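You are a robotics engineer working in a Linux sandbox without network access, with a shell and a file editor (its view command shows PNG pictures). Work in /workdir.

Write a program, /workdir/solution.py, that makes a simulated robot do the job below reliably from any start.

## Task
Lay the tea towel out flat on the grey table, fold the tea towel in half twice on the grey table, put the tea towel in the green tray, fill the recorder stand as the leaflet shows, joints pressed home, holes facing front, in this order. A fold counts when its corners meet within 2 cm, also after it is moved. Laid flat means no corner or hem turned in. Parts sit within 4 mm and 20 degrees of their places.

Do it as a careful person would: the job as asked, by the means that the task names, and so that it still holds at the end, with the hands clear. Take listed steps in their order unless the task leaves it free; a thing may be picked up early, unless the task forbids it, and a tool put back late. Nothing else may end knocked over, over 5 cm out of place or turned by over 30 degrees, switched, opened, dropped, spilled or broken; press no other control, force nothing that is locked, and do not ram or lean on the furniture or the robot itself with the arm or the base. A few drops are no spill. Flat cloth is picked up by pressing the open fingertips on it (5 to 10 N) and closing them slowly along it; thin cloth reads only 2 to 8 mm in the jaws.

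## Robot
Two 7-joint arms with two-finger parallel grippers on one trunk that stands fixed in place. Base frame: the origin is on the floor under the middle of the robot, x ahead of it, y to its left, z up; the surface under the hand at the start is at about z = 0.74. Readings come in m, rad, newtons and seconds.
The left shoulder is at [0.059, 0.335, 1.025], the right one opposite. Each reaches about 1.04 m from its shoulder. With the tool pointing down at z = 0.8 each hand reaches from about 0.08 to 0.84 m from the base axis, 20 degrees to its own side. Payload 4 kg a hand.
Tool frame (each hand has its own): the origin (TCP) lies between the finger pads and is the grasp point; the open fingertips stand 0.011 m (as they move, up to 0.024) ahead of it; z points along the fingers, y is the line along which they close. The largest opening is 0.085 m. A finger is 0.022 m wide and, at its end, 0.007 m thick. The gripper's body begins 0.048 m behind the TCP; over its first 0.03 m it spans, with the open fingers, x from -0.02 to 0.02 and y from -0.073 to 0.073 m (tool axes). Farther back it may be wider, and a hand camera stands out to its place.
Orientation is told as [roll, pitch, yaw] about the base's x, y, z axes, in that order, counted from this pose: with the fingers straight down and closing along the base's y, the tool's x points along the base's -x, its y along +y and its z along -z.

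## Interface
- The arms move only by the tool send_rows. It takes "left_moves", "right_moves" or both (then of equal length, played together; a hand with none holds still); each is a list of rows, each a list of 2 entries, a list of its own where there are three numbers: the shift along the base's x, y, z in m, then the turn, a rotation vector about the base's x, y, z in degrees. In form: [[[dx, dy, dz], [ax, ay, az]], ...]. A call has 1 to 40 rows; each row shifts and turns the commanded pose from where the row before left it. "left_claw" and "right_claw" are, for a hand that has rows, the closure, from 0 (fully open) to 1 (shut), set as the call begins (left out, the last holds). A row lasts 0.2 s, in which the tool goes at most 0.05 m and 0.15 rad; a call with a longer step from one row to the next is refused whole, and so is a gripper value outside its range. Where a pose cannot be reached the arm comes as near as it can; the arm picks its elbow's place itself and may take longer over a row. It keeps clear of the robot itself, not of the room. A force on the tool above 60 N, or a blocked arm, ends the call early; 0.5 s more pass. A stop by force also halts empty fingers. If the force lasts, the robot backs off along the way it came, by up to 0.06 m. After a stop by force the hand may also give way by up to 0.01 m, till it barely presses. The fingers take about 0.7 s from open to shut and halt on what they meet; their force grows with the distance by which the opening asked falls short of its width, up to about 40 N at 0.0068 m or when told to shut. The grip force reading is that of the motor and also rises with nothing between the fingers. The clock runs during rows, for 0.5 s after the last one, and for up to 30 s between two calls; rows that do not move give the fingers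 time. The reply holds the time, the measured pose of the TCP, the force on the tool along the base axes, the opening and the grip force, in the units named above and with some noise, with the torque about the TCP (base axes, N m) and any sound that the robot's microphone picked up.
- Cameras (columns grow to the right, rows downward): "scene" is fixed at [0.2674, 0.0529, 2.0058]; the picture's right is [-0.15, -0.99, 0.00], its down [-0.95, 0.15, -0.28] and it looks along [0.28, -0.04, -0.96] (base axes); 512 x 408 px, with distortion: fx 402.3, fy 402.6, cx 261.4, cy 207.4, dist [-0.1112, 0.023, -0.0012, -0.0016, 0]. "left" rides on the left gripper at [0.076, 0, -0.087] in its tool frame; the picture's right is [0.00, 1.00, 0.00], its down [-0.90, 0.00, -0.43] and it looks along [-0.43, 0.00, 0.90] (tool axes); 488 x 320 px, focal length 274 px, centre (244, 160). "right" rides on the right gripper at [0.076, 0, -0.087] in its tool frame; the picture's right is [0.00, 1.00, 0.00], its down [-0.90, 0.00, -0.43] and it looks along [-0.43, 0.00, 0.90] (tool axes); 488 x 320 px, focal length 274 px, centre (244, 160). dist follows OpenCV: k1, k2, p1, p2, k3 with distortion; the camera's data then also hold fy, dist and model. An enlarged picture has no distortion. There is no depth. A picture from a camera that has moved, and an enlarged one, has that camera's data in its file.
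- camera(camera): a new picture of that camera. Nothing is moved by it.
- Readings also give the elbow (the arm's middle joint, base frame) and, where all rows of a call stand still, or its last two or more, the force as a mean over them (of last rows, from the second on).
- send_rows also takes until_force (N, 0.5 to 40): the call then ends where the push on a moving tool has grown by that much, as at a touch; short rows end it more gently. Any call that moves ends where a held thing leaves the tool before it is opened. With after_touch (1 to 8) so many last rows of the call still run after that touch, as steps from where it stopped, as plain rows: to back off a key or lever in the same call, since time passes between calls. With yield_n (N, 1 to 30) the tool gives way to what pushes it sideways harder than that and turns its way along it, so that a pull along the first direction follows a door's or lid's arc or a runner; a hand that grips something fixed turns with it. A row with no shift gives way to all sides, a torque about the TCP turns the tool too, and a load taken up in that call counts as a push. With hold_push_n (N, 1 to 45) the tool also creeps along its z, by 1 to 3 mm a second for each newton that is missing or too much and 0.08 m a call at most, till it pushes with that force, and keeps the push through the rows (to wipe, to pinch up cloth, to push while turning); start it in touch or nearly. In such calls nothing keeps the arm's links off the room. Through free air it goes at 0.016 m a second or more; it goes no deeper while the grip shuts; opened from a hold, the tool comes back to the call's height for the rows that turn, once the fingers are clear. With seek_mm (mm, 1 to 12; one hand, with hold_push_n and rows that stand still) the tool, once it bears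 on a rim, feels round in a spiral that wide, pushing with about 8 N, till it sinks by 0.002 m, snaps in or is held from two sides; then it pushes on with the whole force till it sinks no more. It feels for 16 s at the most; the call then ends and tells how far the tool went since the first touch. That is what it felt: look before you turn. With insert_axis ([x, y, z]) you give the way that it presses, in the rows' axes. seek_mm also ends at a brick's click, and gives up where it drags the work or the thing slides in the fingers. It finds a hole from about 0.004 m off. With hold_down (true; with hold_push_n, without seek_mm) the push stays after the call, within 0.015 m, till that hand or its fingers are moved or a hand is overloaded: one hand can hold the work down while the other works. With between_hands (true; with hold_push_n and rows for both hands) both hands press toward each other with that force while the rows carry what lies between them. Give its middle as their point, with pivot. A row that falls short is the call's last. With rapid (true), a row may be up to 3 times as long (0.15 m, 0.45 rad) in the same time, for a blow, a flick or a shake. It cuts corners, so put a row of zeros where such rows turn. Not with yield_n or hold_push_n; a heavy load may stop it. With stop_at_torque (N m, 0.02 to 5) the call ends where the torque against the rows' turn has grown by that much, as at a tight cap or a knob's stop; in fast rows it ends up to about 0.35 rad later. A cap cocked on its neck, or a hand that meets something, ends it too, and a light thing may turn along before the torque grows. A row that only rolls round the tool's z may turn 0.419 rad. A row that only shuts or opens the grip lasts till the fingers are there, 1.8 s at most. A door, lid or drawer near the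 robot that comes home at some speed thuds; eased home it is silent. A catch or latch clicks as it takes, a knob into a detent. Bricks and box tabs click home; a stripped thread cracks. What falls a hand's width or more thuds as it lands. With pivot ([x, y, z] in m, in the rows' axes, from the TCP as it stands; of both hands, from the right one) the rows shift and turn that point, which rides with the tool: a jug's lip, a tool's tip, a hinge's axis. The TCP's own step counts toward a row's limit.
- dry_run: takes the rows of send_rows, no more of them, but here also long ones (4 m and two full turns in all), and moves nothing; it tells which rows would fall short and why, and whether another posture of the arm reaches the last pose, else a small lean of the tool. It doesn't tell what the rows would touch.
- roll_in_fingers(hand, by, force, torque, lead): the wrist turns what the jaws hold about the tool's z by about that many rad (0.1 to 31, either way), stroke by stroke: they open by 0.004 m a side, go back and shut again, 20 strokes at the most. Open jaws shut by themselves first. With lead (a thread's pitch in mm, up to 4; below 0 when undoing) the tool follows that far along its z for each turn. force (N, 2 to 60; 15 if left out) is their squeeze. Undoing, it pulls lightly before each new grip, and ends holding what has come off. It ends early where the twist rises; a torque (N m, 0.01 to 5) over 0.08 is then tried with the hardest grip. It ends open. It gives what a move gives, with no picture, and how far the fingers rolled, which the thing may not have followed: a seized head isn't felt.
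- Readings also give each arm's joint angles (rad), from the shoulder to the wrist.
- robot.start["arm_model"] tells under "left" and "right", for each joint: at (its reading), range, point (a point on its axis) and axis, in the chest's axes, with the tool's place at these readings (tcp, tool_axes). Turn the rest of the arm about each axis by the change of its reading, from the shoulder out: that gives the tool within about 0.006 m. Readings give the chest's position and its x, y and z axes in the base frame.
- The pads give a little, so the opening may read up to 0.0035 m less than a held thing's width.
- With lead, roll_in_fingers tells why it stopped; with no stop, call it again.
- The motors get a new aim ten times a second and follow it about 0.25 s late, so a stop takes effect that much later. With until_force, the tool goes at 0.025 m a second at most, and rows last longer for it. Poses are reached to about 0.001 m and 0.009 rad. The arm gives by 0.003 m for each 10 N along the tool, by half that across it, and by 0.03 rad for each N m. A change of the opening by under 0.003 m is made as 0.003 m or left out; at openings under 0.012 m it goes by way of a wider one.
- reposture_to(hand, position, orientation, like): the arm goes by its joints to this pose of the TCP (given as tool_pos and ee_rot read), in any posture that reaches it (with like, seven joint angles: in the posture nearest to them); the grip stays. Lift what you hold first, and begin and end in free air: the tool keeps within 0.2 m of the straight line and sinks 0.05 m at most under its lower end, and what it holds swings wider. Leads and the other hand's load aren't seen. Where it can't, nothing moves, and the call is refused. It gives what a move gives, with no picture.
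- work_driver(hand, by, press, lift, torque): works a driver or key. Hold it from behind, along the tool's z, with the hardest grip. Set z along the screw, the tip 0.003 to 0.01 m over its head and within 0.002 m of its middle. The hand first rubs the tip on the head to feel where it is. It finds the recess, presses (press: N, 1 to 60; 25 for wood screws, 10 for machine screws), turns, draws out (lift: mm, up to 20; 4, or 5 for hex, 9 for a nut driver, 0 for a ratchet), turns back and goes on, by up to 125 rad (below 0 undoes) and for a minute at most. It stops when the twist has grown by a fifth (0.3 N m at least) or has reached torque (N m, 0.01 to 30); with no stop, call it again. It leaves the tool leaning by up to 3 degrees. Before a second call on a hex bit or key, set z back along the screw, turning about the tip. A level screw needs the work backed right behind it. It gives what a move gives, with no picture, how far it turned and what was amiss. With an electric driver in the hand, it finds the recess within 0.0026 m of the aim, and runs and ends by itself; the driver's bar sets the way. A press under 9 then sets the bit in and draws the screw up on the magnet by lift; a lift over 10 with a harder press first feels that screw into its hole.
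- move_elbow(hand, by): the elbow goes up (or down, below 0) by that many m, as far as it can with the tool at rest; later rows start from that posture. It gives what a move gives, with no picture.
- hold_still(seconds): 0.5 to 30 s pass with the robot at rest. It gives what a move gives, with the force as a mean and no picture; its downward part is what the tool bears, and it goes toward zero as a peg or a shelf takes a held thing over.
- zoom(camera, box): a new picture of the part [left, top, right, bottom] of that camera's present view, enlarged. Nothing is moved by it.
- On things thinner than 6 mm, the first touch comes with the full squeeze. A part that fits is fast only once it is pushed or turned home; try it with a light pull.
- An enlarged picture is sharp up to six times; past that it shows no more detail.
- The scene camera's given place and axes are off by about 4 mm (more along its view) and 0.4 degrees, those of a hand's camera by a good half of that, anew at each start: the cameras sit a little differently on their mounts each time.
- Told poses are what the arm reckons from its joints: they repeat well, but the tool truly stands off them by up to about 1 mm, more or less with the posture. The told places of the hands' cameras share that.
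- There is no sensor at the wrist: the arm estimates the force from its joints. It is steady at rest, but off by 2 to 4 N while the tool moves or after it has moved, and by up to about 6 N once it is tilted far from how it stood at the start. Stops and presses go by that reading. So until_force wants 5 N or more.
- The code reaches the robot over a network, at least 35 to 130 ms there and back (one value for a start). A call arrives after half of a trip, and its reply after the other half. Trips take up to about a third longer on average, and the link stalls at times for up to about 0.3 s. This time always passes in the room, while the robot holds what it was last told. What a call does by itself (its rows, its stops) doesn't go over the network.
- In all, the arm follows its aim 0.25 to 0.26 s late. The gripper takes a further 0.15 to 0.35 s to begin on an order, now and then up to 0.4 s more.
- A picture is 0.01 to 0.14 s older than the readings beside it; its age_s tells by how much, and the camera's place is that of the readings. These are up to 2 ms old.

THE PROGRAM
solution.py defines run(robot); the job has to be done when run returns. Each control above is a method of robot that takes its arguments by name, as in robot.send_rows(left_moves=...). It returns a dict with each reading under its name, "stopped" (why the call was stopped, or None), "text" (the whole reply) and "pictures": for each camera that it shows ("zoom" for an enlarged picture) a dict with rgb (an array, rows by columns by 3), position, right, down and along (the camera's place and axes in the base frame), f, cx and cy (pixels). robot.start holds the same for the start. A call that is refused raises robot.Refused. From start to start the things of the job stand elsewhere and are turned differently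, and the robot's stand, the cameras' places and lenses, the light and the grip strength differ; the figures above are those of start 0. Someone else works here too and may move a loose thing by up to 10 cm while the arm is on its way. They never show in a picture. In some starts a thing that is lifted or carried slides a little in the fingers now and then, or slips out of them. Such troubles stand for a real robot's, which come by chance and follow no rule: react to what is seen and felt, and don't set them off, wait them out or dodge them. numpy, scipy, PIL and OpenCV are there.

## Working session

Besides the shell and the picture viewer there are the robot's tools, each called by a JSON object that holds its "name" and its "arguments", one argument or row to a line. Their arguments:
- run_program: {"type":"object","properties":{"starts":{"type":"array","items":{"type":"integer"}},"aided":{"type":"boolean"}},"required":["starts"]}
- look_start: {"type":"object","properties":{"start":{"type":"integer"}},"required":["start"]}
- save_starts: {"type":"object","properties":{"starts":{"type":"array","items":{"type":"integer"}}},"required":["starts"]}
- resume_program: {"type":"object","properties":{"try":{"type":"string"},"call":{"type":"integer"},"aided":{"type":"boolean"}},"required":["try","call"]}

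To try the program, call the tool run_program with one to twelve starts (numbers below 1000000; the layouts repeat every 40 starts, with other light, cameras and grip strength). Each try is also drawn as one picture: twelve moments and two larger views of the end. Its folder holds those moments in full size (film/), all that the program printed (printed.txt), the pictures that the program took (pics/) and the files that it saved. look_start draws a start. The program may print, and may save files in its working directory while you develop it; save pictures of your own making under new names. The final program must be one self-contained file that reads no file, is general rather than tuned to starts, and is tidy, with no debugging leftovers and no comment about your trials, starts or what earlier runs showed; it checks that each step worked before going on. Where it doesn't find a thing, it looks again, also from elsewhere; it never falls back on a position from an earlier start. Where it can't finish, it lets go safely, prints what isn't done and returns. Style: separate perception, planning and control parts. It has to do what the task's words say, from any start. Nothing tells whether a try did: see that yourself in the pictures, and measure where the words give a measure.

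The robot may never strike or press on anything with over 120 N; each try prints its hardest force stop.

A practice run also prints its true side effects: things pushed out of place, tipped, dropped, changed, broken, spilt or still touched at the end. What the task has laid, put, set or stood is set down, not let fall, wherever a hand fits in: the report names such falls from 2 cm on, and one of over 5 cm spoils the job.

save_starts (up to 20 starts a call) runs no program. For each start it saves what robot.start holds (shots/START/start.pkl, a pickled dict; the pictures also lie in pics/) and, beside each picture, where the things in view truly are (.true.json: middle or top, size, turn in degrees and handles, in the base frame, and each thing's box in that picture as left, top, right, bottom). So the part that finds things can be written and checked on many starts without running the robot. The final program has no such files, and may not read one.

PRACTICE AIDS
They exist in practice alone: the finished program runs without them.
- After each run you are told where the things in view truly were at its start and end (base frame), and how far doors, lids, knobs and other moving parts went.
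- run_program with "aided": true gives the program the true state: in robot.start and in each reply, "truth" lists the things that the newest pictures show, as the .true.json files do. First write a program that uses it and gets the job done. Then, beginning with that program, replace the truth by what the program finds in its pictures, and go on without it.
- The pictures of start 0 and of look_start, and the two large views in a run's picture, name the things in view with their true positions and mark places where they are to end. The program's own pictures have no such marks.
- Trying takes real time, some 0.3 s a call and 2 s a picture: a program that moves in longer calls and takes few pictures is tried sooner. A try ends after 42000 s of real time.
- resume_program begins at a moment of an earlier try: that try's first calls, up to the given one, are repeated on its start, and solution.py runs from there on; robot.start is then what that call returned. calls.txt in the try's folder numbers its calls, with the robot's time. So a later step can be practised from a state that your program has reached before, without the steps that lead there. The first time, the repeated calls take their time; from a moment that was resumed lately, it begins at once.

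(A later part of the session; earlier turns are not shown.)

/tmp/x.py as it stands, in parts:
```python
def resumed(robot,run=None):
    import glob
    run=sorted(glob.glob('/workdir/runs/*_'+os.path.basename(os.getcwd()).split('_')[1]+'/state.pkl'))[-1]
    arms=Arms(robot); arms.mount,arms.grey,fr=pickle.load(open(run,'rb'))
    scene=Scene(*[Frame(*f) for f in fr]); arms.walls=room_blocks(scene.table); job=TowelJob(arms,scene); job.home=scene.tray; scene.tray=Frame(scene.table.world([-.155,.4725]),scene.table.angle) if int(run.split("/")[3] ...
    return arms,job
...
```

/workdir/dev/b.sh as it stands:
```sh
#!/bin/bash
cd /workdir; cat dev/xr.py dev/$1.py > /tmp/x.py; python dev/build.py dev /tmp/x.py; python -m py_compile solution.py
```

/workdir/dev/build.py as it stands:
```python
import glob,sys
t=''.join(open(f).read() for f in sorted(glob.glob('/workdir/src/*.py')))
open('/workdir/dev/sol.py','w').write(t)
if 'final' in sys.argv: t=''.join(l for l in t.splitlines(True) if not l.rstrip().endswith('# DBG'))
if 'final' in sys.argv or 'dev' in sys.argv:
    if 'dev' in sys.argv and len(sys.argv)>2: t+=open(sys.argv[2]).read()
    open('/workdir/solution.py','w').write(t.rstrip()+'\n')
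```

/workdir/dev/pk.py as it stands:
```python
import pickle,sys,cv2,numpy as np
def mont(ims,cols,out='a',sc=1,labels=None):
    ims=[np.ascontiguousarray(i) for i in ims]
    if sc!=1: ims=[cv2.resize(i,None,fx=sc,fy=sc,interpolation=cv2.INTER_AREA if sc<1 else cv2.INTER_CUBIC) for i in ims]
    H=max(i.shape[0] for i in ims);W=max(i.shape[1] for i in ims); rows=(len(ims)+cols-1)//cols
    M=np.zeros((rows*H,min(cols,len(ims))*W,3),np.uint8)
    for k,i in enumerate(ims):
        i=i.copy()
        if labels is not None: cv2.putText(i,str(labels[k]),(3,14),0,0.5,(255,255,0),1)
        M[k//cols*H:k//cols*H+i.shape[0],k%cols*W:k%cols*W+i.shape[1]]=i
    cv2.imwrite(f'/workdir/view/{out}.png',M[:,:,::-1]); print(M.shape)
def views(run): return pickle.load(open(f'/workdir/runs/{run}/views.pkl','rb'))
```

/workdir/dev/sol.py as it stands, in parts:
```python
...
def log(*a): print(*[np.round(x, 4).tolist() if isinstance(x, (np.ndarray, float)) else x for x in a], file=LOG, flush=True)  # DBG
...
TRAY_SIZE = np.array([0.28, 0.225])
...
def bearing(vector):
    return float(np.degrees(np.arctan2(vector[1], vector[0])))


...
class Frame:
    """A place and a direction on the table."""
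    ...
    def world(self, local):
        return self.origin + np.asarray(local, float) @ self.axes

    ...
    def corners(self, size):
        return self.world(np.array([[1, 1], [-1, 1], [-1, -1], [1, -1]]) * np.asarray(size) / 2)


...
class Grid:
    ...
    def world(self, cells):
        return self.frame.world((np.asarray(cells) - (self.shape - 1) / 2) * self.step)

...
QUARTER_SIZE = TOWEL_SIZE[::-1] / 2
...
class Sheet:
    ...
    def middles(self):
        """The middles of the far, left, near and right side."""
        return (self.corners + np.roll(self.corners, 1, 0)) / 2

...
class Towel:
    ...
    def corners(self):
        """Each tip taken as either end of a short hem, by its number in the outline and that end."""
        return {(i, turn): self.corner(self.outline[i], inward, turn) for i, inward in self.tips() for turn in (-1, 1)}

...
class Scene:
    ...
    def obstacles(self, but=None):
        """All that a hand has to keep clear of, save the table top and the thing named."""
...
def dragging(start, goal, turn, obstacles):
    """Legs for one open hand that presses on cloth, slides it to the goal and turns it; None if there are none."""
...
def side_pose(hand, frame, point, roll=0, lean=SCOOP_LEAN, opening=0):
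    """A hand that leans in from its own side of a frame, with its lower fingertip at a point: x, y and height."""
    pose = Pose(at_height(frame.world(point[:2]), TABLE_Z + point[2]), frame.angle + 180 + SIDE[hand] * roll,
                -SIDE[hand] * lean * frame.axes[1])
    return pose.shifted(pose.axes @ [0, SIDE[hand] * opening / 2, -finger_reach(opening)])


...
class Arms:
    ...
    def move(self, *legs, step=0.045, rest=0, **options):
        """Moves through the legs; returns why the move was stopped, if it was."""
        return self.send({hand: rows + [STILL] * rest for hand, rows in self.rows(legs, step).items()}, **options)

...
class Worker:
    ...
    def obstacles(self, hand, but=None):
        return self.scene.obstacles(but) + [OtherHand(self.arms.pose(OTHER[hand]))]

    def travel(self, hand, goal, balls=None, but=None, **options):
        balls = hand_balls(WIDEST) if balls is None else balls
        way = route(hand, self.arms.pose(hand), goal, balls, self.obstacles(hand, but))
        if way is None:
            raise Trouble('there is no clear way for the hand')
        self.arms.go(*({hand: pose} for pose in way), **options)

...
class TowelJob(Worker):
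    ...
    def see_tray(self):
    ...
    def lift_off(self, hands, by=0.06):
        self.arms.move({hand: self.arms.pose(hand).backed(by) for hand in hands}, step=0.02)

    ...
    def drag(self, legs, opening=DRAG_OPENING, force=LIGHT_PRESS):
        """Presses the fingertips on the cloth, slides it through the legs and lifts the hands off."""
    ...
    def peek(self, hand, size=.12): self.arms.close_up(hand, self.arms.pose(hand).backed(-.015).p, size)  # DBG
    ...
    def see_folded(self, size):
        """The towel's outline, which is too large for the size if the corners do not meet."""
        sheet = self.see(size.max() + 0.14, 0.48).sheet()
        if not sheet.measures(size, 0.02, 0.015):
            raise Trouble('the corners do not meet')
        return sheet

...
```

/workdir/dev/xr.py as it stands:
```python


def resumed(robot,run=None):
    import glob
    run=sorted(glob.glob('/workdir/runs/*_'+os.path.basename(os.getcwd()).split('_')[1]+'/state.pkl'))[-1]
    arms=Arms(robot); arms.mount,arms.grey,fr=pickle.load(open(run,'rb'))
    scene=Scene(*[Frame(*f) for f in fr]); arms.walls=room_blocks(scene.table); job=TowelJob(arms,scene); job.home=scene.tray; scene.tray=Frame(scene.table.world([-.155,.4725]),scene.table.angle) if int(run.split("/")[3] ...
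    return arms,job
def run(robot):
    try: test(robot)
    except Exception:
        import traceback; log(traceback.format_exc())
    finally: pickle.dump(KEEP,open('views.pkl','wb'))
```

```bash
cd /workdir && cat src/50_reach.py; cat dev/x3.py dev/ts.py dev/lg.sh dev/v.py dev/hv.py dev/m.py dev/ed.py
```

```text
# ============================================================================
# Planning
# ============================================================================

SHOULDER = {'left': np.array([0.06, 0.335, 1.025]), 'right': np.array([0.06, -0.335, 1.025])}
UPPER_ARM, FOREARM, WRIST_TO_TCP = 0.421, 0.314, 0.31
WIDEST = 0.0853
CAMERA_IN_TOOL = np.array([0.076, 0.0, -0.087])
CAMERA_TILT = 25.5
DOWN_AXES = np.diag([-1.0, 1.0, -1.0])


def lean_matrix(lean):
    return turned([lean[1], -lean[0], 0], 1)


class Pose:
    """A tool pose: turned by `yaw` about the vertical, then tipped so that the fingers point toward `lean`.

    The length of `lean` is the angle from straight down. At yaw 180 the camera is on the far side.
    """

    def __init__(self, p, yaw=180.0, lean=(0, 0)):
        self.p, self.yaw, self.lean = np.array(p, float), float(yaw), np.array(lean, float)
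        self.axes = lean_matrix(self.lean) @ turned(UP, self.yaw) @ DOWN_AXES

    @staticmethod
    def of(p, axes, near_yaw=180.0):
        lean = unit(axes[:2, 2]) * np.degrees(np.arccos(np.clip(-axes[2, 2], -1, 1)))
        upright = lean_matrix(lean).T @ axes @ DOWN_AXES
        return Pose(p, near_yaw + wrap(bearing(upright[:, 0]) - near_yaw), lean)

    def shifted(self, by):
        return Pose(self.p + (at_height(by, 0.0) if len(by) == 2 else by), self.yaw, self.lean)

    def at_z(self, z):
        return Pose(at_height(self.p, z), self.yaw, self.lean)

    def backed(self, by):
        return self.shifted(-by * self.axes[:, 2])

    def toward(self, other, t):
        return Pose(self.p + t * (other.p - self.p), self.yaw + t * (other.yaw - self.yaw),
                    self.lean + t * (other.lean - self.lean))

    def turn_to(self, other):
        return abs(other.yaw - self.yaw) + length(other.lean - self.lean)

    def world(self, points):
        return self.p + np.asarray(points) @ self.axes.T

    def local(self, points):
        return (np.asarray(points) - self.p) @ self.axes

    def __repr__(s): return f'<{np.round(s.p, 4).tolist()} y{s.yaw:.0f} l{length(s.lean):.0f}@{bearing(s.lean):.0f}>'  # DBG


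def middle_yaw(hand, pose):
    """The yaw at which the last wrist joint is in the middle of its range."""
    return 180 + bearing(pose.backed(WRIST_TO_TCP).p - SHOULDER[hand])


def forearm_to(wrist):
    """The direction of the forearm, elbow up, for a wrist that far from its shoulder."""
    span, along = length(wrist), unit(wrist)
    foot = (UPPER_ARM ** 2 - FOREARM ** 2 + span ** 2) / (2 * span)
    return unit((span - foot) * along - np.sqrt(UPPER_ARM ** 2 - foot ** 2) * unit(UP - along[2] * along))


def in_reach(hand, pose, twist=158):
    """Whether the arm gets to the pose elbow up, with room in its joints.

    The wrist has to stay bent downward: where it straightens, the elbow swings out sideways.
    """
    wrist = pose.p - WRIST_TO_TCP * pose.axes[:, 2] - SHOULDER[hand]
    near_trunk = wrist[0] < 0.08 + 0.1 * max(0, -SIDE[hand] * wrist[1])
    if near_trunk or not 0.31 < length(wrist) < 0.71 or abs(pose.yaw - 180 - bearing(wrist)) > twist:
        return False
    forearm, outward = forearm_to(wrist), at_height(unit(wrist[:2]), 0.0)
    under = forearm[2] * outward - (forearm @ outward) * UP
    return forearm @ pose.axes[:, 2] > np.cos(np.radians(108)) and under @ pose.axes[:, 2] > 0.2


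def eased(hand, pose, way=None, most=50):
    """The pose, leaned no more than the arm needs: along `way`, else along the line from the shoulder."""
    way = unit((pose.p - SHOULDER[hand])[:2]) if way is None else way
    options = (Pose(pose.p, pose.yaw, pose.lean + way * lean) for lean in sorted(range(-most, most + 1, 2), key=abs))
    return next((option for option in options if in_reach(hand, option, twist=np.inf)), None)


def unwound(hand, pose):
    """The same pose with its yaw inside the last joint's range."""
    middle = middle_yaw(hand, pose)
    return Pose(pose.p, middle + wrap(pose.yaw - middle), pose.lean)


def eye(target, yaw, tilt, distance):
    """The pose whose camera looks at the target along `yaw`, `tilt` away from straight down."""
    pose = Pose(np.zeros(3), yaw, heading(yaw) * (tilt - CAMERA_TILT))
    sight = lean_matrix(heading(yaw) * tilt) @ -UP
    return pose.shifted(np.asarray(target) - sight * distance - pose.world(CAMERA_IN_TOOL))


def finger_reach(opening):
    """How far the fingertips stand ahead of the TCP."""
    return np.sqrt(0.0571 ** 2 - (opening / 2 - 0.0051) ** 2) - 0.032


def hand_balls(opening):
    """Balls (x, y, z, radius in the tool frame) that fill the fingers, the gripper, the camera and the wrist."""
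    inner, tip = opening / 2, finger_reach(opening)
    links = [((inner + 0.0035, tip - 0.0035), (inner + 0.008, tip - 0.04), 0.011, 0.004),
             ((inner + 0.008, tip - 0.04), (inner + 0.0255, tip - 0.051), 0.0135, 0.007),
             ((inner + 0.0255, tip - 0.051), (0.062, -0.08), 0.0135, 0.007),
             ((inner + 0.008, tip - 0.046), (0.0132, -0.077), 0.0195, 0.007)]
    balls = [(x, side * y, z, radius) for start, end, half_width, radius in links for y, z in np.linspace(start, end, 5)
             for x in np.linspace(radius - half_width, half_width - radius, 3) for side in (1, -1)]
    balls += [(0, y, -0.1, 0.034) for y in (-0.012, 0.012)] + [(0, 0, z, 0.046) for z in np.arange(-0.33, -0.12, 0.025)]
    balls += [(x, y, -0.102, 0.02) for x in (-0.038, 0.055, 0.08) for y in (-0.012, 0.012)]
    return np.array(balls)


def placed(balls, pose):
    return np.column_stack([pose.world(balls[:, :3]), balls[:, 3]])


@dataclass(eq=False)
class Block:
    """An upright box to keep clear of."""
    frame: Frame
    size: np.ndarray
    top: float

    def distance(self, points):
        return outside(*(np.abs(self.frame.local(points)) - np.asarray(self.size) / 2).T, points[:, 2] - self.top)


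class Tent(Block):
    """A folded card that stands on its two long edges."""

    def distance(self, points):
        x, y = np.abs(self.frame.local(points)).T
        slope = unit([self.top - TABLE_Z, self.size[0] / 2])
        return outside(x * slope[0] + (points[:, 2] - self.top) * slope[1] - 0.01, y - self.size[1] / 2 - 0.01,
                       points[:, 2] - self.top)


class OtherHand:
    """The hand that stays where it is, with the margin that the robot keeps from it."""

    def __init__(self, pose):
        self.balls = placed(np.array([(0, 0, z, 0.085) for z in np.arange(-0.33, 0, 0.05)] + [(0.06, 0, -0.1, 0.07)]), pose)

    def distance(self, points):
        return (np.linalg.norm(points[:, None] - self.balls[:, :3], axis=2) - self.balls[:, 3]).min(1)


def clearance(balls, obstacles):
    return min((float((thing.distance(balls[:, :3]) - balls[:, 3]).min()) for thing in obstacles), default=1.0)


def room_blocks(table):
    """The walls behind and to the right of the table, and the robot's own stand."""
    return [Block(Frame(table.world([TABLE_SIZE[0] / 2 + 0.5, 0]), table.angle), (1, 4), 3),
            Block(Frame(table.world([0, -TABLE_SIZE[1] / 2 - 0.5]), table.angle), (4, 1), 3),
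            Block(Frame(np.zeros(2), 0), (0.4, 0.94), 0.75)]


class Chain:
    """An arm's joints, for foreseeing where its elbow goes."""

    def __init__(self, model, chest):
        self.zero, self.axes = np.array(model['at']), np.array(model['axis'], float)
        self.points = np.vstack([model['point'], model['tcp']]) + chest

    def joints(self, angles):
        points, axes = self.points.copy(), self.axes.copy()
        for i, angle in enumerate(np.degrees(angles - self.zero)):
            turn = turned(axes[i], angle)
            points[i + 1:] = points[i] + (points[i + 1:] - points[i]) @ turn.T
            axes[i + 1:] = axes[i + 1:] @ turn.T
        return points, axes

    def jacobian(self, angles):
        points, axes = self.joints(angles)
        return np.vstack([np.cross(axes, points[7] - points[:7]).T, axes.T])

    def safe_rows(self, angles, rows, walls):
        """How many of the rows can run before the elbow has swung too far aside or toward a wall."""
        angles = np.array(angles, float)
        for count, (shift, turn) in enumerate(rows):
            for _ in range(2):
                angles += np.linalg.pinv(self.jacobian(angles), 0.01) @ np.r_[shift, np.radians(turn)] / 2
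            shoulder, elbow, wrist = self.joints(angles)[0][[1, 3, 5]]
            aside = unit(np.cross(UP, wrist - shoulder))
            swing = (elbow - shoulder) @ aside
            room, best = (clearance(np.array([[*place, 0]]), walls) for place in (elbow, elbow - swing * aside))
            if abs(swing) > 0.15 or abs(angles[2]) > 0.8 or room < min(0.11, best - 0.025):
                return count
        return len(rows)

    def untwisting(self, angles):
        """Postures, all with the same tool pose, that take the twist out of the upper arm and so raise the elbow."""
        angles, count, postures = np.array(angles, float), int(abs(angles[2]) / 0.45) + 1, []
        step = -angles[2] / count / 10
        for _ in range(count):
            for _ in range(10):
                jacobian = self.jacobian(angles)
                angles += np.insert(np.linalg.pinv(np.delete(jacobian, 2, 1), 0.01) @ (-step * jacobian[:, 2]), 2, step)
            postures.append(angles.copy())
        return postures


def way_clearance(poses, balls, obstacles):
    """The least clearance along straight legs between poses."""
    steps = [a.toward(b, t) for a, b in zip(poses, poses[1:])
             for t in np.linspace(0, 1, int(length(b.p - a.p) / 0.012 + a.turn_to(b) / 8) + 2)]
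    return clearance(np.concatenate([placed(balls, pose) for pose in steps]), obstacles)


def route(hand, start, goal, balls, obstacles):
    """Poses that lead up, across and down to the goal, no higher than need be; None if there is no way."""
    def climb(pose, z):
        return [eased(hand, pose.at_z(level)) for level in np.linspace(pose.p[2], z, int((z - pose.p[2]) / 0.09) + 2)[1:]]

    walls = obstacles[:2]
    beside_wall = min(clearance(placed(balls, pose), walls) for pose in (start, goal))
    for bulge in (0, 0.1):
        for z in np.arange(max(start.p[2], goal.p[2]), 1.35, 0.025):
            up, down = climb(start, z), climb(goal, z)
            if None in up + down:
                break
            ends = [pose.shifted([0, bulge]) for pose in (up[-1], down[-1])]
            across = [eased(hand, ends[0].toward(ends[1], t)) for t in (np.linspace(0, 1, 5) if bulge else (0.25, 0.5, 0.75))]
            level = [up[-1], *across, down[-1]]
            if None not in across and way_clearance(level, balls, obstacles[2:]) > 0.022 \
                    and way_clearance(level, balls, walls) > min(0.022, beside_wall - 0.003):
                return [*up, *across, *down[::-1], goal]
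    return None


def viewpoint(hand, target, yaw, tilt, distance, obstacles, screens=()):
    """A clear, reachable camera pose near the one asked for, with no screen before the target; None if there is none."""
    changes = sorted(itertools.product(range(-40, 41, 10), range(-30, 21, 5), range(0, 21, 4)),
                     key=lambda c: abs(c[0]) + 2 * abs(c[1]) + 2 * c[2])
    balls = hand_balls(WIDEST)
    for more_yaw, more_tilt, farther in changes:
        pose = unwound(hand, eye(target, yaw + more_yaw, tilt + more_tilt, distance + farther / 100))
        sight = np.column_stack([np.linspace(target, pose.world(CAMERA_IN_TOOL), 30)[2:], np.full(28, 0.012)])
        if in_reach(hand, pose) and clearance(placed(balls, pose), obstacles) > 0.03 and clearance(sight, screens) > 0:
            return pose
    return None



def run(robot):
    try:
        arms=Arms(robot); scene,pics=survey(arms)
        pickle.dump((arms.mount,arms.grey,[(f.origin,f.angle) for f in (scene.table,scene.tray,scene.leaflet,scene.stand,scene.board)]),open('state.pkl','wb'))
        job=TowelJob(arms,scene); log('lane',job.lane); TowelJob.fold_into_tray.__defaults__=(1,)
        arms.watch=1; log('NOTE',job.run())
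    except Exception:
        import traceback; log(traceback.format_exc())
    finally: pickle.dump(KEEP,open('views.pkl','wb'))
"""summary of towel runs: ts.py PREFIX"""
import sys,glob,re
for d in sorted(sum((glob.glob(f'/workdir/runs/{p}*') for p in sys.argv[1:]),[])):
    print('==',d.split('/')[-1]); n='';g=[];line=''
    L=open(d+'/log.txt').read().splitlines()
    f=lambda s:re.sub(r'(?<!\d)0\.','.',re.sub(r'np.float64\((.*?)\)',r'\1',s)).replace(', ',',')
    for i,l in enumerate(L):
        s=l.strip()
        if s.startswith('#'):
            n=s.split()[0]; G=[round(1000*float(x),1) for x in re.findall(r' g(-?[.\d]+)',s)]
            if max(G)<14 and max(G)>.6 and (not g or len(G)!=len(g[-1]) or max(abs(a-b) for a,b in zip(G,g[-1]))>.6): g.append(G)
        elif s.startswith('SEE'):
            a=re.findall(r'[.\d]+',s); t=L[i+1] if L[i+1:] and L[i+1].startswith('TRUE') else ''
            print(' ',n,('gaps '+f(str(g))[1:-1]+' ') if g else '','A',round(float(a[0])/.1139,2),*([[round(1000*float(x)) for x in a[1:]]] if float(a[5])<.04 else []),f(t).replace('TRUE ','').replace('03 12 01 23 02 13 ','')); g=[]
        elif s.startswith(('HEM','TROUBLE','NOTE','Trouble','SHORT')) or 'Error' in s or 'Trouble:' in s: print('   ',f(s)[:200])
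    print('  end',n,g)
#!/bin/bash
# compact log: lg.sh RUN [tail]
tail -${2:-999} /workdir/runs/$1/log.txt | sed -E 's/ e\[[^]]*\]//g; s/, /,/g; s/([^0-9])0\./\1./g; s/^ +//' | awk '/^C /{ if ($0!=last) print "   " $0; last=$0; next} {print}' | cut -c1-${3:-200}
import sys; sys.path.insert(0,'/workdir/dev')
from pk import *
V=views(sys.argv[1]); sel=eval(sys.argv[2]) if len(sys.argv)>2 else V
mont([v['rgb'][:320] if v['hand']!='scene' else cv2.resize(v['rgb'],None,fx=320/v['rgb'].shape[0],fy=320/v['rgb'].shape[0],interpolation=cv2.INTER_AREA) for v in [dict(v,rgb=cv2.resize(v['rgb'],(488,320),interpolation=cv2.INTER_AREA)) if v['hand']!='scene' else v for v in sel]],int(sys.argv[3]) if len(sys.argv)>3 else 4,sc=float(sys.argv[4]) if len(sys.argv)>4 else .8,labels=[v['call'] for v in sel])
"""top views of the towel with true corners: hv.py cols scale RUN:calls ..."""
import sys,re; sys.path.insert(0,'/workdir/dev')
from pk import *
from sol import *
ims=[];labs=[]
for a in sys.argv[3:]:
    run,sel=a.split(':',1); V=views(run); L=open(f'/workdir/runs/{run}/log.txt').read().splitlines(); calls=[]
    for l in L:
        if l.strip().startswith('#'): n=int(l.split()[0][1:])
        if l.startswith('SEE'): calls.append(n+1)
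    for c in np.array(calls)[eval(f'np.s_[{sel}]')].reshape(-1):
        v=next(v for v in V if v['call']==c); P=Picture(v,v['mount'],v['grey']); T=v['truth'].get('tea towel')
        if T: C=np.array(T['own_corners']); mid=(C[:,:2].min(0)+C[:,:2].max(0))/4+np.array(T['centre'][:2])/2
        else: C=[]; mid=P.on_plane(np.array(P.rgb.shape[1::-1])/2,.74)[:2]+[.04,0]
        G=Grid(Frame(mid,180),(.44,.4),.001); im=np.ascontiguousarray(P.sample(P.rgb,at_height(G.points,.745))[0].astype(np.uint8))
        for i,q in enumerate(C):
            r,k=G.cells(P.on_plane(P.pixels(q),.745)).astype(int); cv2.circle(im,(k,r),3,(255,0,0),-1); cv2.putText(im,f'{i}:{1000*q[2]-740:.0f}',(k+5,r-3),0,.45,(0,0,255),1)
        ims.append(im); labs.append(run.split('start')[1]+'#'+str(c))
mont(ims,int(sys.argv[1]),sc=float(sys.argv[2]),labels=labs)
import sys; sys.path.insert(0,'/workdir/dev')
from pk import *
ims=[];labs=[]
for a in sys.argv[3:]:
    r,c=a.split(':'); V=views(r)
    for k in c.split(','):
        v=next(v for v in V if v['call']==int(k)); ims.append(cv2.resize(v['rgb'],(488,320),interpolation=cv2.INTER_AREA)); labs.append(r.split('start')[1]+'#'+k)
mont(ims,int(sys.argv[1]),sc=float(sys.argv[2]),labels=labs)
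def sub(f,a,b,n=1):
    import glob
    f=glob.glob('/workdir/src/'+f+'*')[0]; t=open(f).read(); assert t.count(a)>=1 and (n==0 or t.count(a)==n),(f,t.count(a),a[:60]); open(f,'w').write(t.replace(a,b))
def between(f,a,b,new):
    import glob
    f=glob.glob('/workdir/src/'+f+'*')[0]; t=open(f).read(); i=t.index(a); j=t.index(b,i+1) if b else len(t); open(f,'w').write(t[:i]+new+t[j:])
```

```bash
cd /workdir
cat > dev/x4.py <<'E'

def test(robot):
    arms,job=resumed(robot); arms.watch=1; job.place=np.array([.49,.18]); tray=job.scene.tray
    job.drag(dragging(job.place, tray.world([0, -0.29]), -90, job.scene.obstacles()))
    sheet=job.see_folded(QUARTER_SIZE); log('CALLS',arms.calls)
    C=Frame(sheet.middles[1], bearing(sheet.corners[0]-sheet.corners[1])); w=.05
    P=lambda y,z,w=w,lean=50,F=C,x=0: {'left':side_pose('left',F,(x,y,z),lean=lean,opening=w)}
    job.travel('left',P(.014,.08)['left'],opening=w)
    arms.move(P(.014,.0038),step=.012); arms.move(P(-.011,.0038),step=.005); job.peek('left')
    for y,z in ((-.013,.014),(-.017,.026),(-.023,.038)): arms.move(P(y,z),step=.004); job.peek('left')
    for o in (.035,.02,.01,0): arms.move(P(y,z,o),step=.003,opening=o); o<.03 and job.peek('left')
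    for y,z,l in ((-.27,.08,20),(-.22,.135,0),(-.1,.14,0),(-.03,.12,10),(.06,.03,20),(.065,.02,20)): arms.move(P(y,z,0,l,tray),step=.012); job.peek('left',.25)
    arms.move(P(y,z,.025,l,tray),opening=.025,step=.004); arms.move(P(y+.015,z,.025,l,tray),step=.006)
    job.lift_off(['left']); job.place=tray.origin; job.see_folded(QUARTER_SIZE)
E
bash dev/b.sh x4
```

```text
(no output)
```

{"name": "resume_program", "arguments": {
  "try": "078_start9",
  "call": 158,
  "aided": true
}}

```text
start 9: the program ran to its end; ended at 393 s after 54 calls; force stops 0; side effects: none; picture: runs/083_start9/film.png
truly, at the start (base frame, m): tea towel middle [0.536, 0.098, 0.762], its own corners [[0.444, 0.037, 0.75], [0.486, 0.097, 0.741], [0.679, 0.073, 0.741], [0.475, 0.19, 0.741]], 24% lying open; grey table top [0.594, 0.045, 0.74], turned -94.0 degrees; towel tray top [0.505, 0.41, 0.744], turned -123.0 degrees; recorder stand middle [0.486, -0.129, 0.765], turned -83.0 degrees; cleaning rod middle [0.602, -0.411, 0.855], turned -91.0 degrees; cream foot joint middle [0.409, -0.345, 0.781], turned -91.0 degrees; red foot joint middle [0.352, -0.394, 0.781], turned 139.0 degrees; blue foot joint middle [0.345, -0.344, 0.781], turned -91.0 degrees; cream middle joint middle [0.471, -0.415, 0.835], turned -91.0 degrees; cream head joint middle [0.537, -0.348, 0.811], turned -91.0 degrees; red middle joint middle [0.535, -0.416, 0.835], turned -91.0 degrees; red head joint middle [0.473, -0.347, 0.811], turned -91.0 degrees; blue middle joint middle [0.601, -0.35, 0.835], turned -91.0 degrees; blue head joint middle [0.407, -0.413, 0.811], turned -91.0 degrees; drying board middle [0.472, -0.381, 0.759], turned -91.0 degrees; leaflet middle [0.762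, -0.326, 0.873], turned -90.0 degrees
truly, at the end (base frame, m): tea towel middle [0.46, 0.243, 0.744], its own corners [[0.553, 0.177, 0.743], [0.555, 0.178, 0.744], [0.554, 0.178, 0.746], [0.555, 0.175, 0.741]], 26% lying open; grey table top [0.594, 0.045, 0.74], turned -94.0 degrees; towel tray top [0.472, 0.533, 0.744], turned -94.0 degrees; recorder stand middle [0.486, -0.129, 0.765], turned -83.0 degrees; cleaning rod middle [0.602, -0.411, 0.855], turned -91.0 degrees; cream foot joint middle [0.409, -0.345, 0.781], turned -91.0 degrees; red foot joint middle [0.352, -0.394, 0.781], turned 139.0 degrees; blue foot joint middle [0.345, -0.344, 0.781], turned -91.0 degrees; cream middle joint middle [0.471, -0.415, 0.835], turned -91.0 degrees; cream head joint middle [0.537, -0.348, 0.811], turned -91.0 degrees; red middle joint middle [0.535, -0.416, 0.835], turned -91.0 degrees; red head joint middle [0.473, -0.347, 0.811], turned -91.0 degrees; blue head joint middle [0.407, -0.413, 0.811], turned -91.0 degrees; drying board middle [0.472, -0.381, 0.759], turned -91.0 degrees; leaflet middle [0.762, -0.326, 0.873], turned -90.0 degrees
```

```bash
cd /workdir && R=$(ls runs | tail -1); echo $R; bash dev/lg.sh $R 42 150; python dev/v.py $R 'V[1:]' 5 .66
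```

```text
083_start9
#21 t356 l<[.4563,.2989,.8065] y181 l50@-88> F[2.2,2.1,-1.0] g.0353  
   C [[553,177,3],[555,178,4],[554,178,6],[555,175,1],.756]
#22 t357 l<[.4572,.3049,.8017] y181 l50@-89> F[2.0,.2,-.6] g.0199  
#24 t358 l<[.457,.3082,.7983] y182 l50@-89> F[2.4,.6,-.5] g.0101  
#26 t360 l<[.4563,.3108,.7935] y181 l50@-89> F[1.2,.6,-1.1] g.0  
#28 t361 l<[.4568,.2731,.8444] y176 l20@-93> F[-.1,.6,-.7] g.0  
#30 t363 l<[.4574,.3141,.8995] y176 l0@-168> F[.4,1.0,-2.4] g.0  
#32 t366 l<[.4675,.4334,.9045] y176 l0@131> F[1.0,1.1,-2.1] g.0  
#34 t368 l<[.4725,.5081,.8836] y176 l10@-92> F[-.4,.2,-1.2] g.0  
#36 t371 l<[.4785,.6024,.7929] y176 l20@-95> F[-1.3,.2,-1.2] g.0  
#38 t372 l<[.4798,.6069,.7841] y176 l20@-93> F[.5,1.7,-1.3] g.0  
#40 t373 l<[.4789,.5953,.7874] y176 l20@-94> F[.7,.9,-1.6] g.0248  
#41 t374 l<[.4793,.6099,.7881] y176 l20@-94> F[.3,.7,-1.9] g.0248  
#42 t375 l<[.4802,.6302,.8441] y176 l20@-94> F[.6,1.2,-3.4] g.0248  
#43 t377 l<[.4805,.6298,1.1104] y176 l17@-77> F[-.3,1.0,-1.8] g.0853  
elbow left .747 .3735 .0245 dev .0027 1.8
elbow left .349 .0 .0089 dev .003 1.6
#46 t382 l<[.4096,.5353,1.1103] y180 l26@0> F[.2,.9,-.7] g.0853  
#48 t386 l<[.4426,.2525,1.1702] y180 l26@0> F[-.1,-.7,-.7] g.0853  
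elbow left -.693 -.3465 .0717 dev .002 2.6
elbow left -.403 .0 .0873 dev .0023 1.8
#51 t392 l<[.4588,.1105,1.1705] y180 l26@0> F[-1.1,2.0,-.8] g.0853  
#53 t393 l<[.3726,.2427,1.1707] y180 l26@0> F[-.4,-1.3,-1.5] g.0853  
SEE area .0278 sides [.1416,.1945,.1401,.1952] fault .0033 skew .0032
TRUE open .26 top .756 03 12 01 23 02 13 [3,2,2,5,3,4]
(844, 1610, 3)
```

View /workdir/view/a.png

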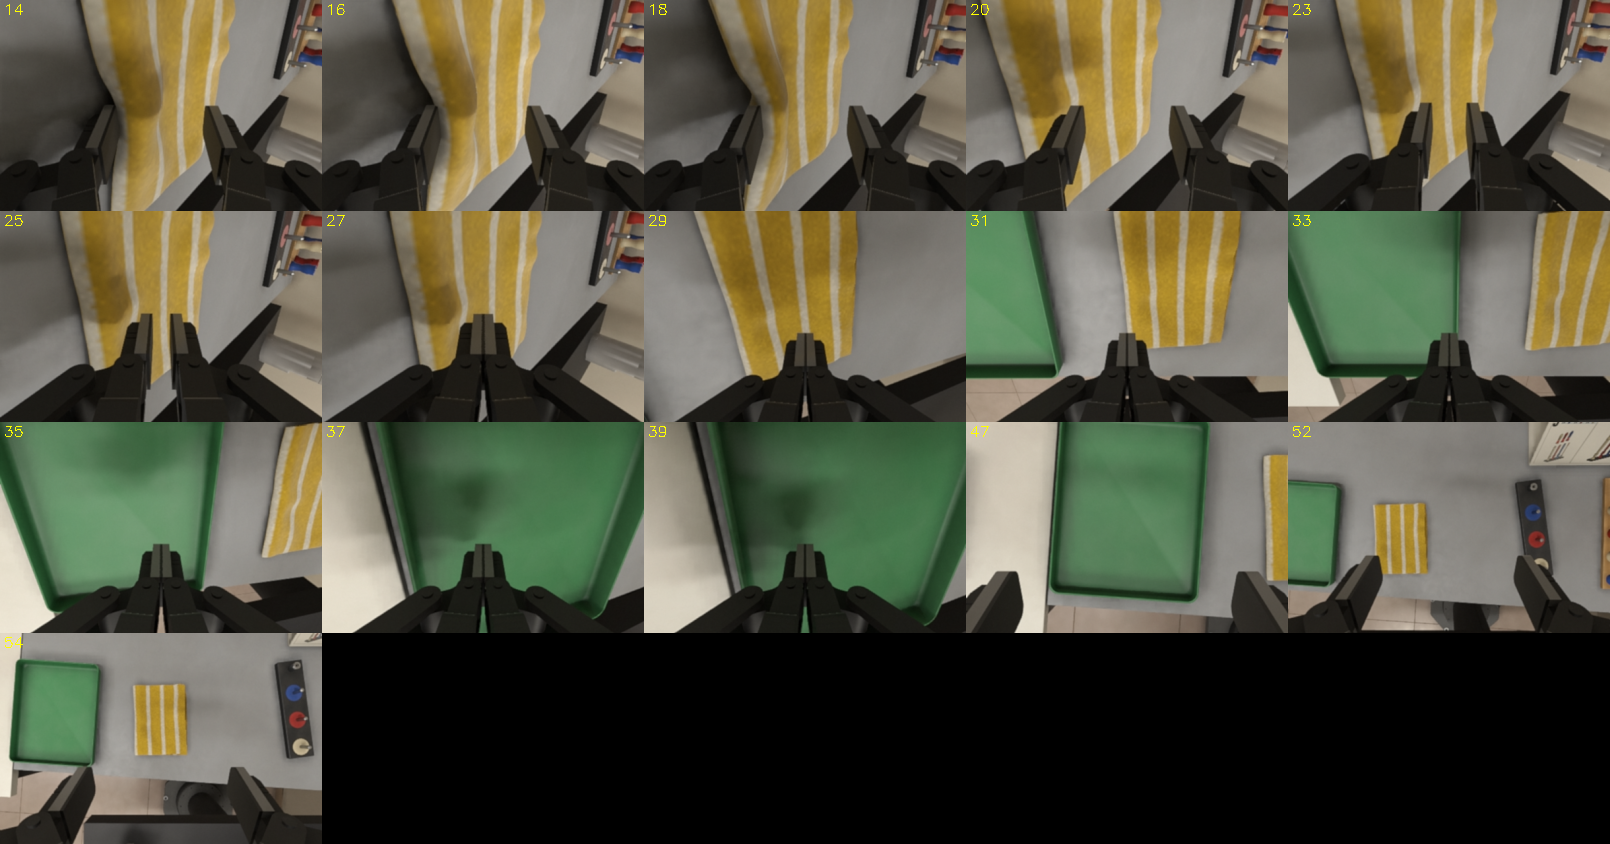

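```bash
cd /workdir && python dev/m.py 3 1.1 083_start9:14,16,18 079_start9:$(python - <<'E'
import sys; sys.path.insert(0,'/workdir/dev')
from pk import *
print(','.join(str(v['call']) for v in views('079_start9')[1:7]))
E
)
```

```text
(1056, 1611, 3)
```

View /workdir/view/a.png

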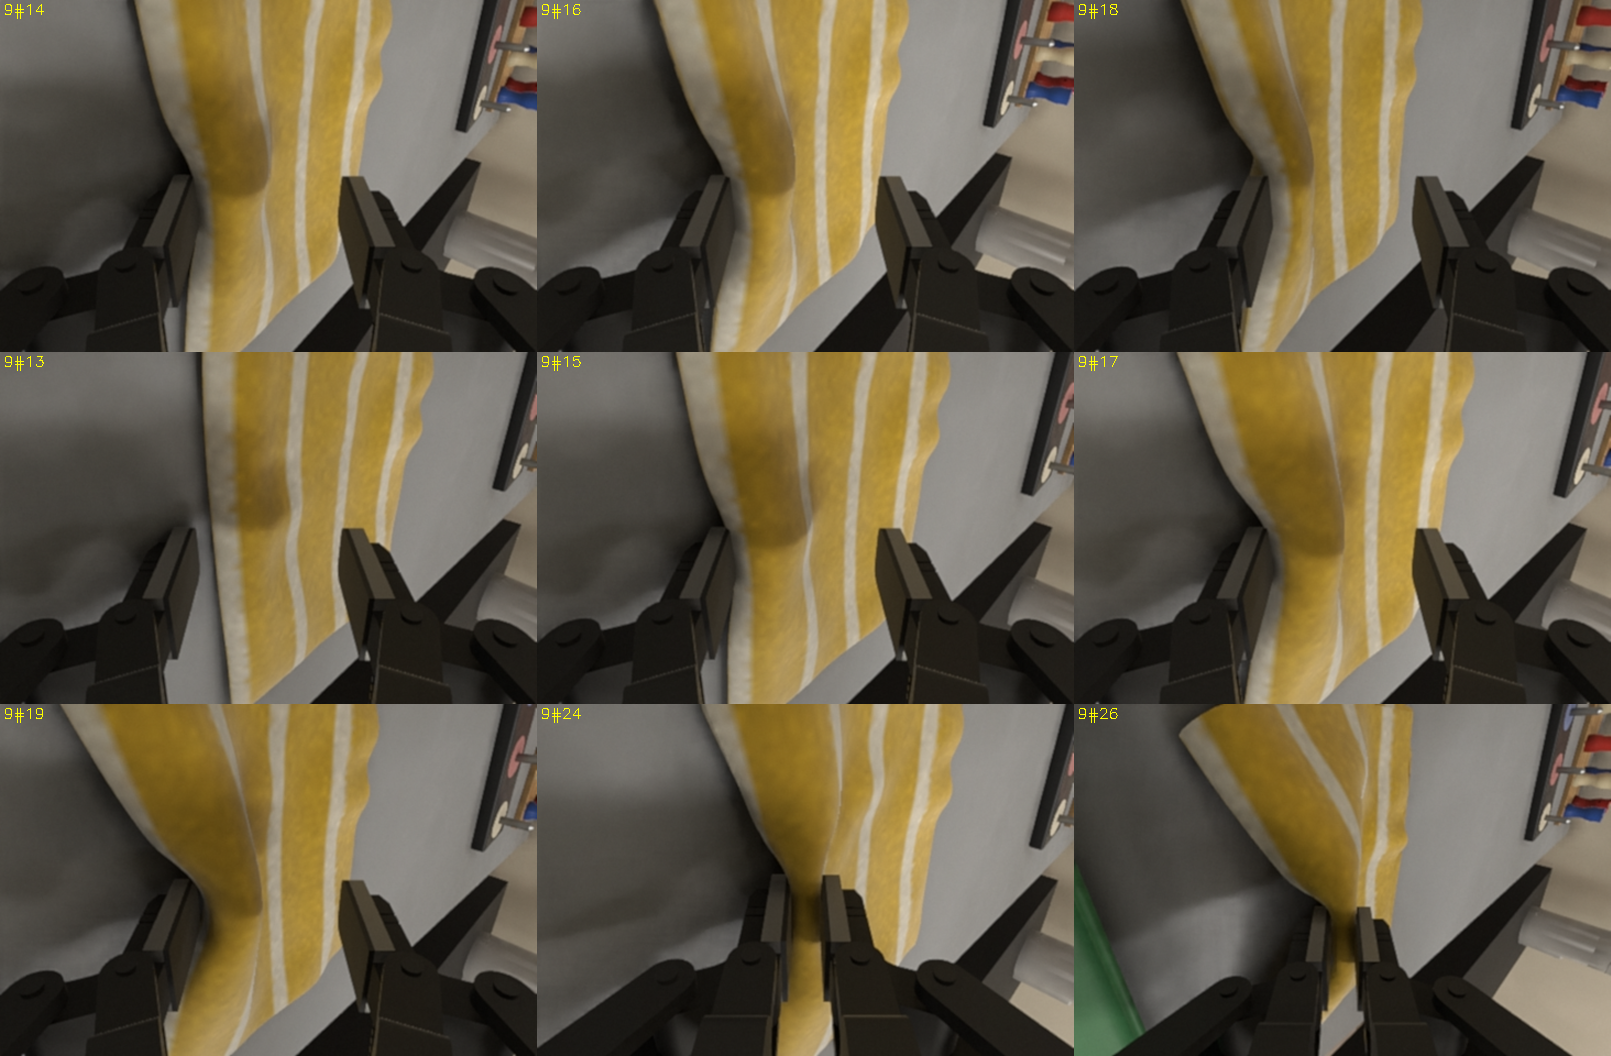

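```bash
cd /workdir
cat > dev/x4.py <<'E'

def test(robot):
    arms,job=resumed(robot); arms.watch=1; job.place=np.array([.49,.18]); tray=job.scene.tray
    job.drag(dragging(job.place, tray.world([0, -0.27]), -90, job.scene.obstacles()))
    sheet=job.see_folded(QUARTER_SIZE); tray=job.see_tray(); log('CALLS',arms.calls)
    C=Frame(sheet.middles[1], bearing(sheet.corners[0]-sheet.corners[1])); w=.05
    R=Frame(tray.world([0,-TRAY_SIZE[1]/2]),tray.angle)
    P=lambda y,z,w=w,lean=45,F=C,x=0: {'left':side_pose('left',F,(x,y,z),lean=lean,opening=w)}
    job.travel('left',P(.014,.08)['left'],opening=w)
    arms.move(P(.014,.004),step=.012); arms.move(P(-.012,.004),P(-.026,.012),step=.005)
    for o in (.035,.02,.01,0): arms.move(P(-.026,.012,o),step=.003,opening=o)
    job.peek('left')
    arms.move(*[P(y,z,0,45,R) for y,z in ((-.05,.03),(-.015,.042),(.028,.04))],step=.008); job.peek('left')
    arms.move(P(.028,.04,.025,45,R),opening=.025,step=.004); arms.move(P(.03,.036,w,45,R),opening=w,step=.004); job.peek('left')
    arms.move(P(.045,.016,w,55,R),step=.005); job.peek('left')
    arms.move(P(.035,.013,w,55,R),P(.012,.014,w,55,R),step=.005); job.peek('left')
    arms.move(P(.011,.036,w,55,R),step=.005); job.peek('left')
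    for o in (.035,.02,.01,0): arms.move(P(.011,.036,o,55,R),step=.003,opening=o); o in (.02,0) and job.peek('left')
    for y,z,l in ((-.13,.09,20),(-.14,.14,0),(-.08,.145,0),(-.03,.11,10),(.05,.03,20),(.055,.02,20)): arms.move(P(y,z,0,l,tray),step=.012); job.peek('left',.25)
    arms.move(P(y,z,.025,l,tray),opening=.025,step=.004); arms.move(P(y+.02,z,.025,l,tray),step=.006)
    job.lift_off(['left']); job.place=tray.origin; job.see_folded(QUARTER_SIZE)
E
bash dev/b.sh x4
cat > dev/cg.sh <<'E'
#!/bin/bash
# gaps and corners only
R=${1:-$(ls /workdir/runs | tail -1)}; echo $R
bash /workdir/dev/lg.sh $R ${2:-999} 400 | grep -v '^elbow' | sed -E 's/ t[0-9]+ / /; s/[lr]<[^>]*> F\[[^]]*\] //g; s/ +$//' | awk '/^#/{printf "%s ", $0; next} {print}' | cut -c1-260
E
```

```text
(no output)
```

{"name": "resume_program", "arguments": {
  "try": "078_start9",
  "call": 158,
  "aided": true
}}

```text
start 9: the program ran to its end; ended at 401 s after 57 calls; force stops 0; side effects: none; picture: runs/084_start9/film.png
truly, at the start (base frame, m): tea towel middle [0.536, 0.098, 0.762], its own corners [[0.444, 0.037, 0.75], [0.486, 0.097, 0.741], [0.679, 0.073, 0.741], [0.475, 0.19, 0.741]], 24% lying open; grey table top [0.594, 0.045, 0.74], turned -94.0 degrees; towel tray top [0.505, 0.41, 0.744], turned -123.0 degrees; recorder stand middle [0.486, -0.129, 0.765], turned -83.0 degrees; cleaning rod middle [0.602, -0.411, 0.855], turned -91.0 degrees; cream foot joint middle [0.409, -0.345, 0.781], turned -91.0 degrees; red foot joint middle [0.352, -0.394, 0.781], turned 139.0 degrees; blue foot joint middle [0.345, -0.344, 0.781], turned -91.0 degrees; cream middle joint middle [0.471, -0.415, 0.835], turned -91.0 degrees; cream head joint middle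 [0.537, -0.348, 0.811], turned -91.0 degrees; red middle joint middle [0.535, -0.416, 0.835], turned -91.0 degrees; red head joint middle [0.473, -0.347, 0.811], turned -91.0 degrees; blue middle joint middle [0.601, -0.35, 0.835], turned -91.0 degrees; blue head joint middle [0.407, -0.413, 0.811], turned -91.0 degrees; drying board middle [0.472, -0.381, 0.759], turned -91.0 degrees; leaflet middle [0.762, -0.326, 0.873], turned -90.0 degrees
truly, at the end (base frame, m): tea towel middle [0.471, 0.545, 0.75], its own corners [[0.559, 0.471, 0.745], [0.56, 0.47, 0.748], [0.563, 0.476, 0.75], [0.566, 0.493, 0.745]], 24% lying open; grey table top [0.594, 0.045, 0.74], turned -94.0 degrees; towel tray top [0.472, 0.533, 0.744], turned -94.0 degrees; recorder stand middle [0.486, -0.129, 0.765], turned -83.0 degrees; cream foot joint middle [0.409, -0.345, 0.781], turned -91.0 degrees; red foot joint middle [0.352, -0.394, 0.781], turned 139.0 degrees; blue foot joint middle [0.345, -0.344, 0.781], turned -91.0 degrees; cream middle joint middle [0.471, -0.415, 0.835], turned -91.0 degrees; cream head joint middle [0.537, -0.348, 0.811], turned -91.0 degrees; red middle joint middle [0.535, -0.416, 0.835], turned -91.0 degrees; red head joint middle [0.473, -0.347, 0.811], turned -91.0 degrees; blue head joint middle [0.407, -0.413, 0.811], turned -91.0 degrees; drying board middle [0.472, -0.381, 0.759], turned -91.0 degrees; green tray middle [0.472, 0.533, 0.755], turned -94.0 degrees; leaflet middle [0.762, -0.326, 0.873], turned -90.0 degrees
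```

```bash
cd /workdir && R=$(ls runs | tail -1); bash dev/cg.sh; python dev/v.py $R 'V[2:]' 5 .66
```

```text
084_start9
#1 g.0659    C [[556,277,3],[556,279,4],[557,277,5],[558,279,1],.76]
#2 g.0659    C [[556,277,3],[556,279,4],[557,277,5],[558,279,1],.755]
#3 g.0668 6    C [[556,277,3],[556,279,4],[557,277,5],[558,279,1],.756]
#4 g.0664 6    C [[555,196,3],[557,197,4],[555,195,5],[557,194,1],.754]
#5 g.0659    C [[555,196,3],[557,197,4],[555,196,5],[557,194,1],.755]
#6 g.0853 #9 g.0853 SEE area .0284 sides [.1434,.1974,.1413,.197] fault .0038 skew .0021
TRUE open .26 top .755 03 12 01 23 02 13 [3,2,2,4,2,4]
#11 g.0853 tray Frame(origin=array([.4727948 ,.53411845]),angle=np.float64(-3.888708826846796)) [.472,.533,.755]
CALLS 12
#13 g.05 #14 g.05 #15 g.05    C [[555,196,3],[557,197,4],[555,196,5],[557,194,1],.773]
#16 g.0353    C [[555,196,3],[557,197,4],[555,196,5],[557,194,1],.774]
#17 g.0199    C [[555,196,3],[557,197,4],[556,196,5],[557,194,1],.773]
#18 g.012    C [[555,196,3],[557,197,4],[556,197,6],[557,194,1],.767]
#19 g.0053    C [[554,197,3],[556,198,4],[554,202,6],[557,195,1],.766]
#21 g.0053    C [[544,335,3],[547,336,4],[548,342,6],[546,333,1],.8]
#23 g.0252    C [[544,333,3],[546,334,4],[548,340,6],[546,331,1],.798]
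#24 g.0504    C [[544,333,3],[546,334,4],[548,340,6],[546,331,1],.797]
#26 g.0504    C [[544,333,3],[546,334,4],[548,340,6],[546,331,1],.794]
#28 g.0504    C [[544,333,3],[546,334,4],[548,340,6],[546,331,1],.788]
#30 g.0504    C [[544,333,3],[546,334,4],[548,340,6],[546,331,1],.798]
#32 g.0353    C [[544,333,3],[546,334,4],[548,340,6],[546,331,1],.797]
#33 g.0204 #35 g.0076    C [[544,333,3],[546,334,4],[548,339,6],[546,331,1],.795]
#36 g.0076    C [[544,333,3],[546,334,4],[548,340,6],[546,331,1],.793]
#38 g.0071    C [[545,337,3],[548,337,4],[551,343,5],[547,335,1],.847]
#40 g.0067    C [[521,403,8],[526,400,11],[528,402,20],[518,411,6],.898]
#42 g.0067    C [[532,443,19],[535,444,20],[536,449,27],[509,466,10],.904]
#44 g.0067    C [[544,459,5],[547,460,7],[548,467,7],[544,485,5],.867]
#46 g.0067    C [[557,468,5],[558,467,8],[561,474,10],[564,490,5],.787]
#48 g.0067    C [[557,472,5],[558,471,8],[561,478,10],[564,494,5],.777]
#50 g.0248    C [[559,471,5],[560,470,8],[563,476,10],[566,492,5],.778]
#51 g.0248    C [[559,471,5],[560,470,8],[563,476,10],[566,493,5],.774]
#52 g.0248 #53 g.0853 #56 g.0853 SEE area .0285 sides [.1421,.1976,.1426,.1982] fault .0066 skew .0013
TRUE open .24 top .774 03 12 01 23 02 13 [23,6,3,17,8,23]
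(633, 1610, 3)
```

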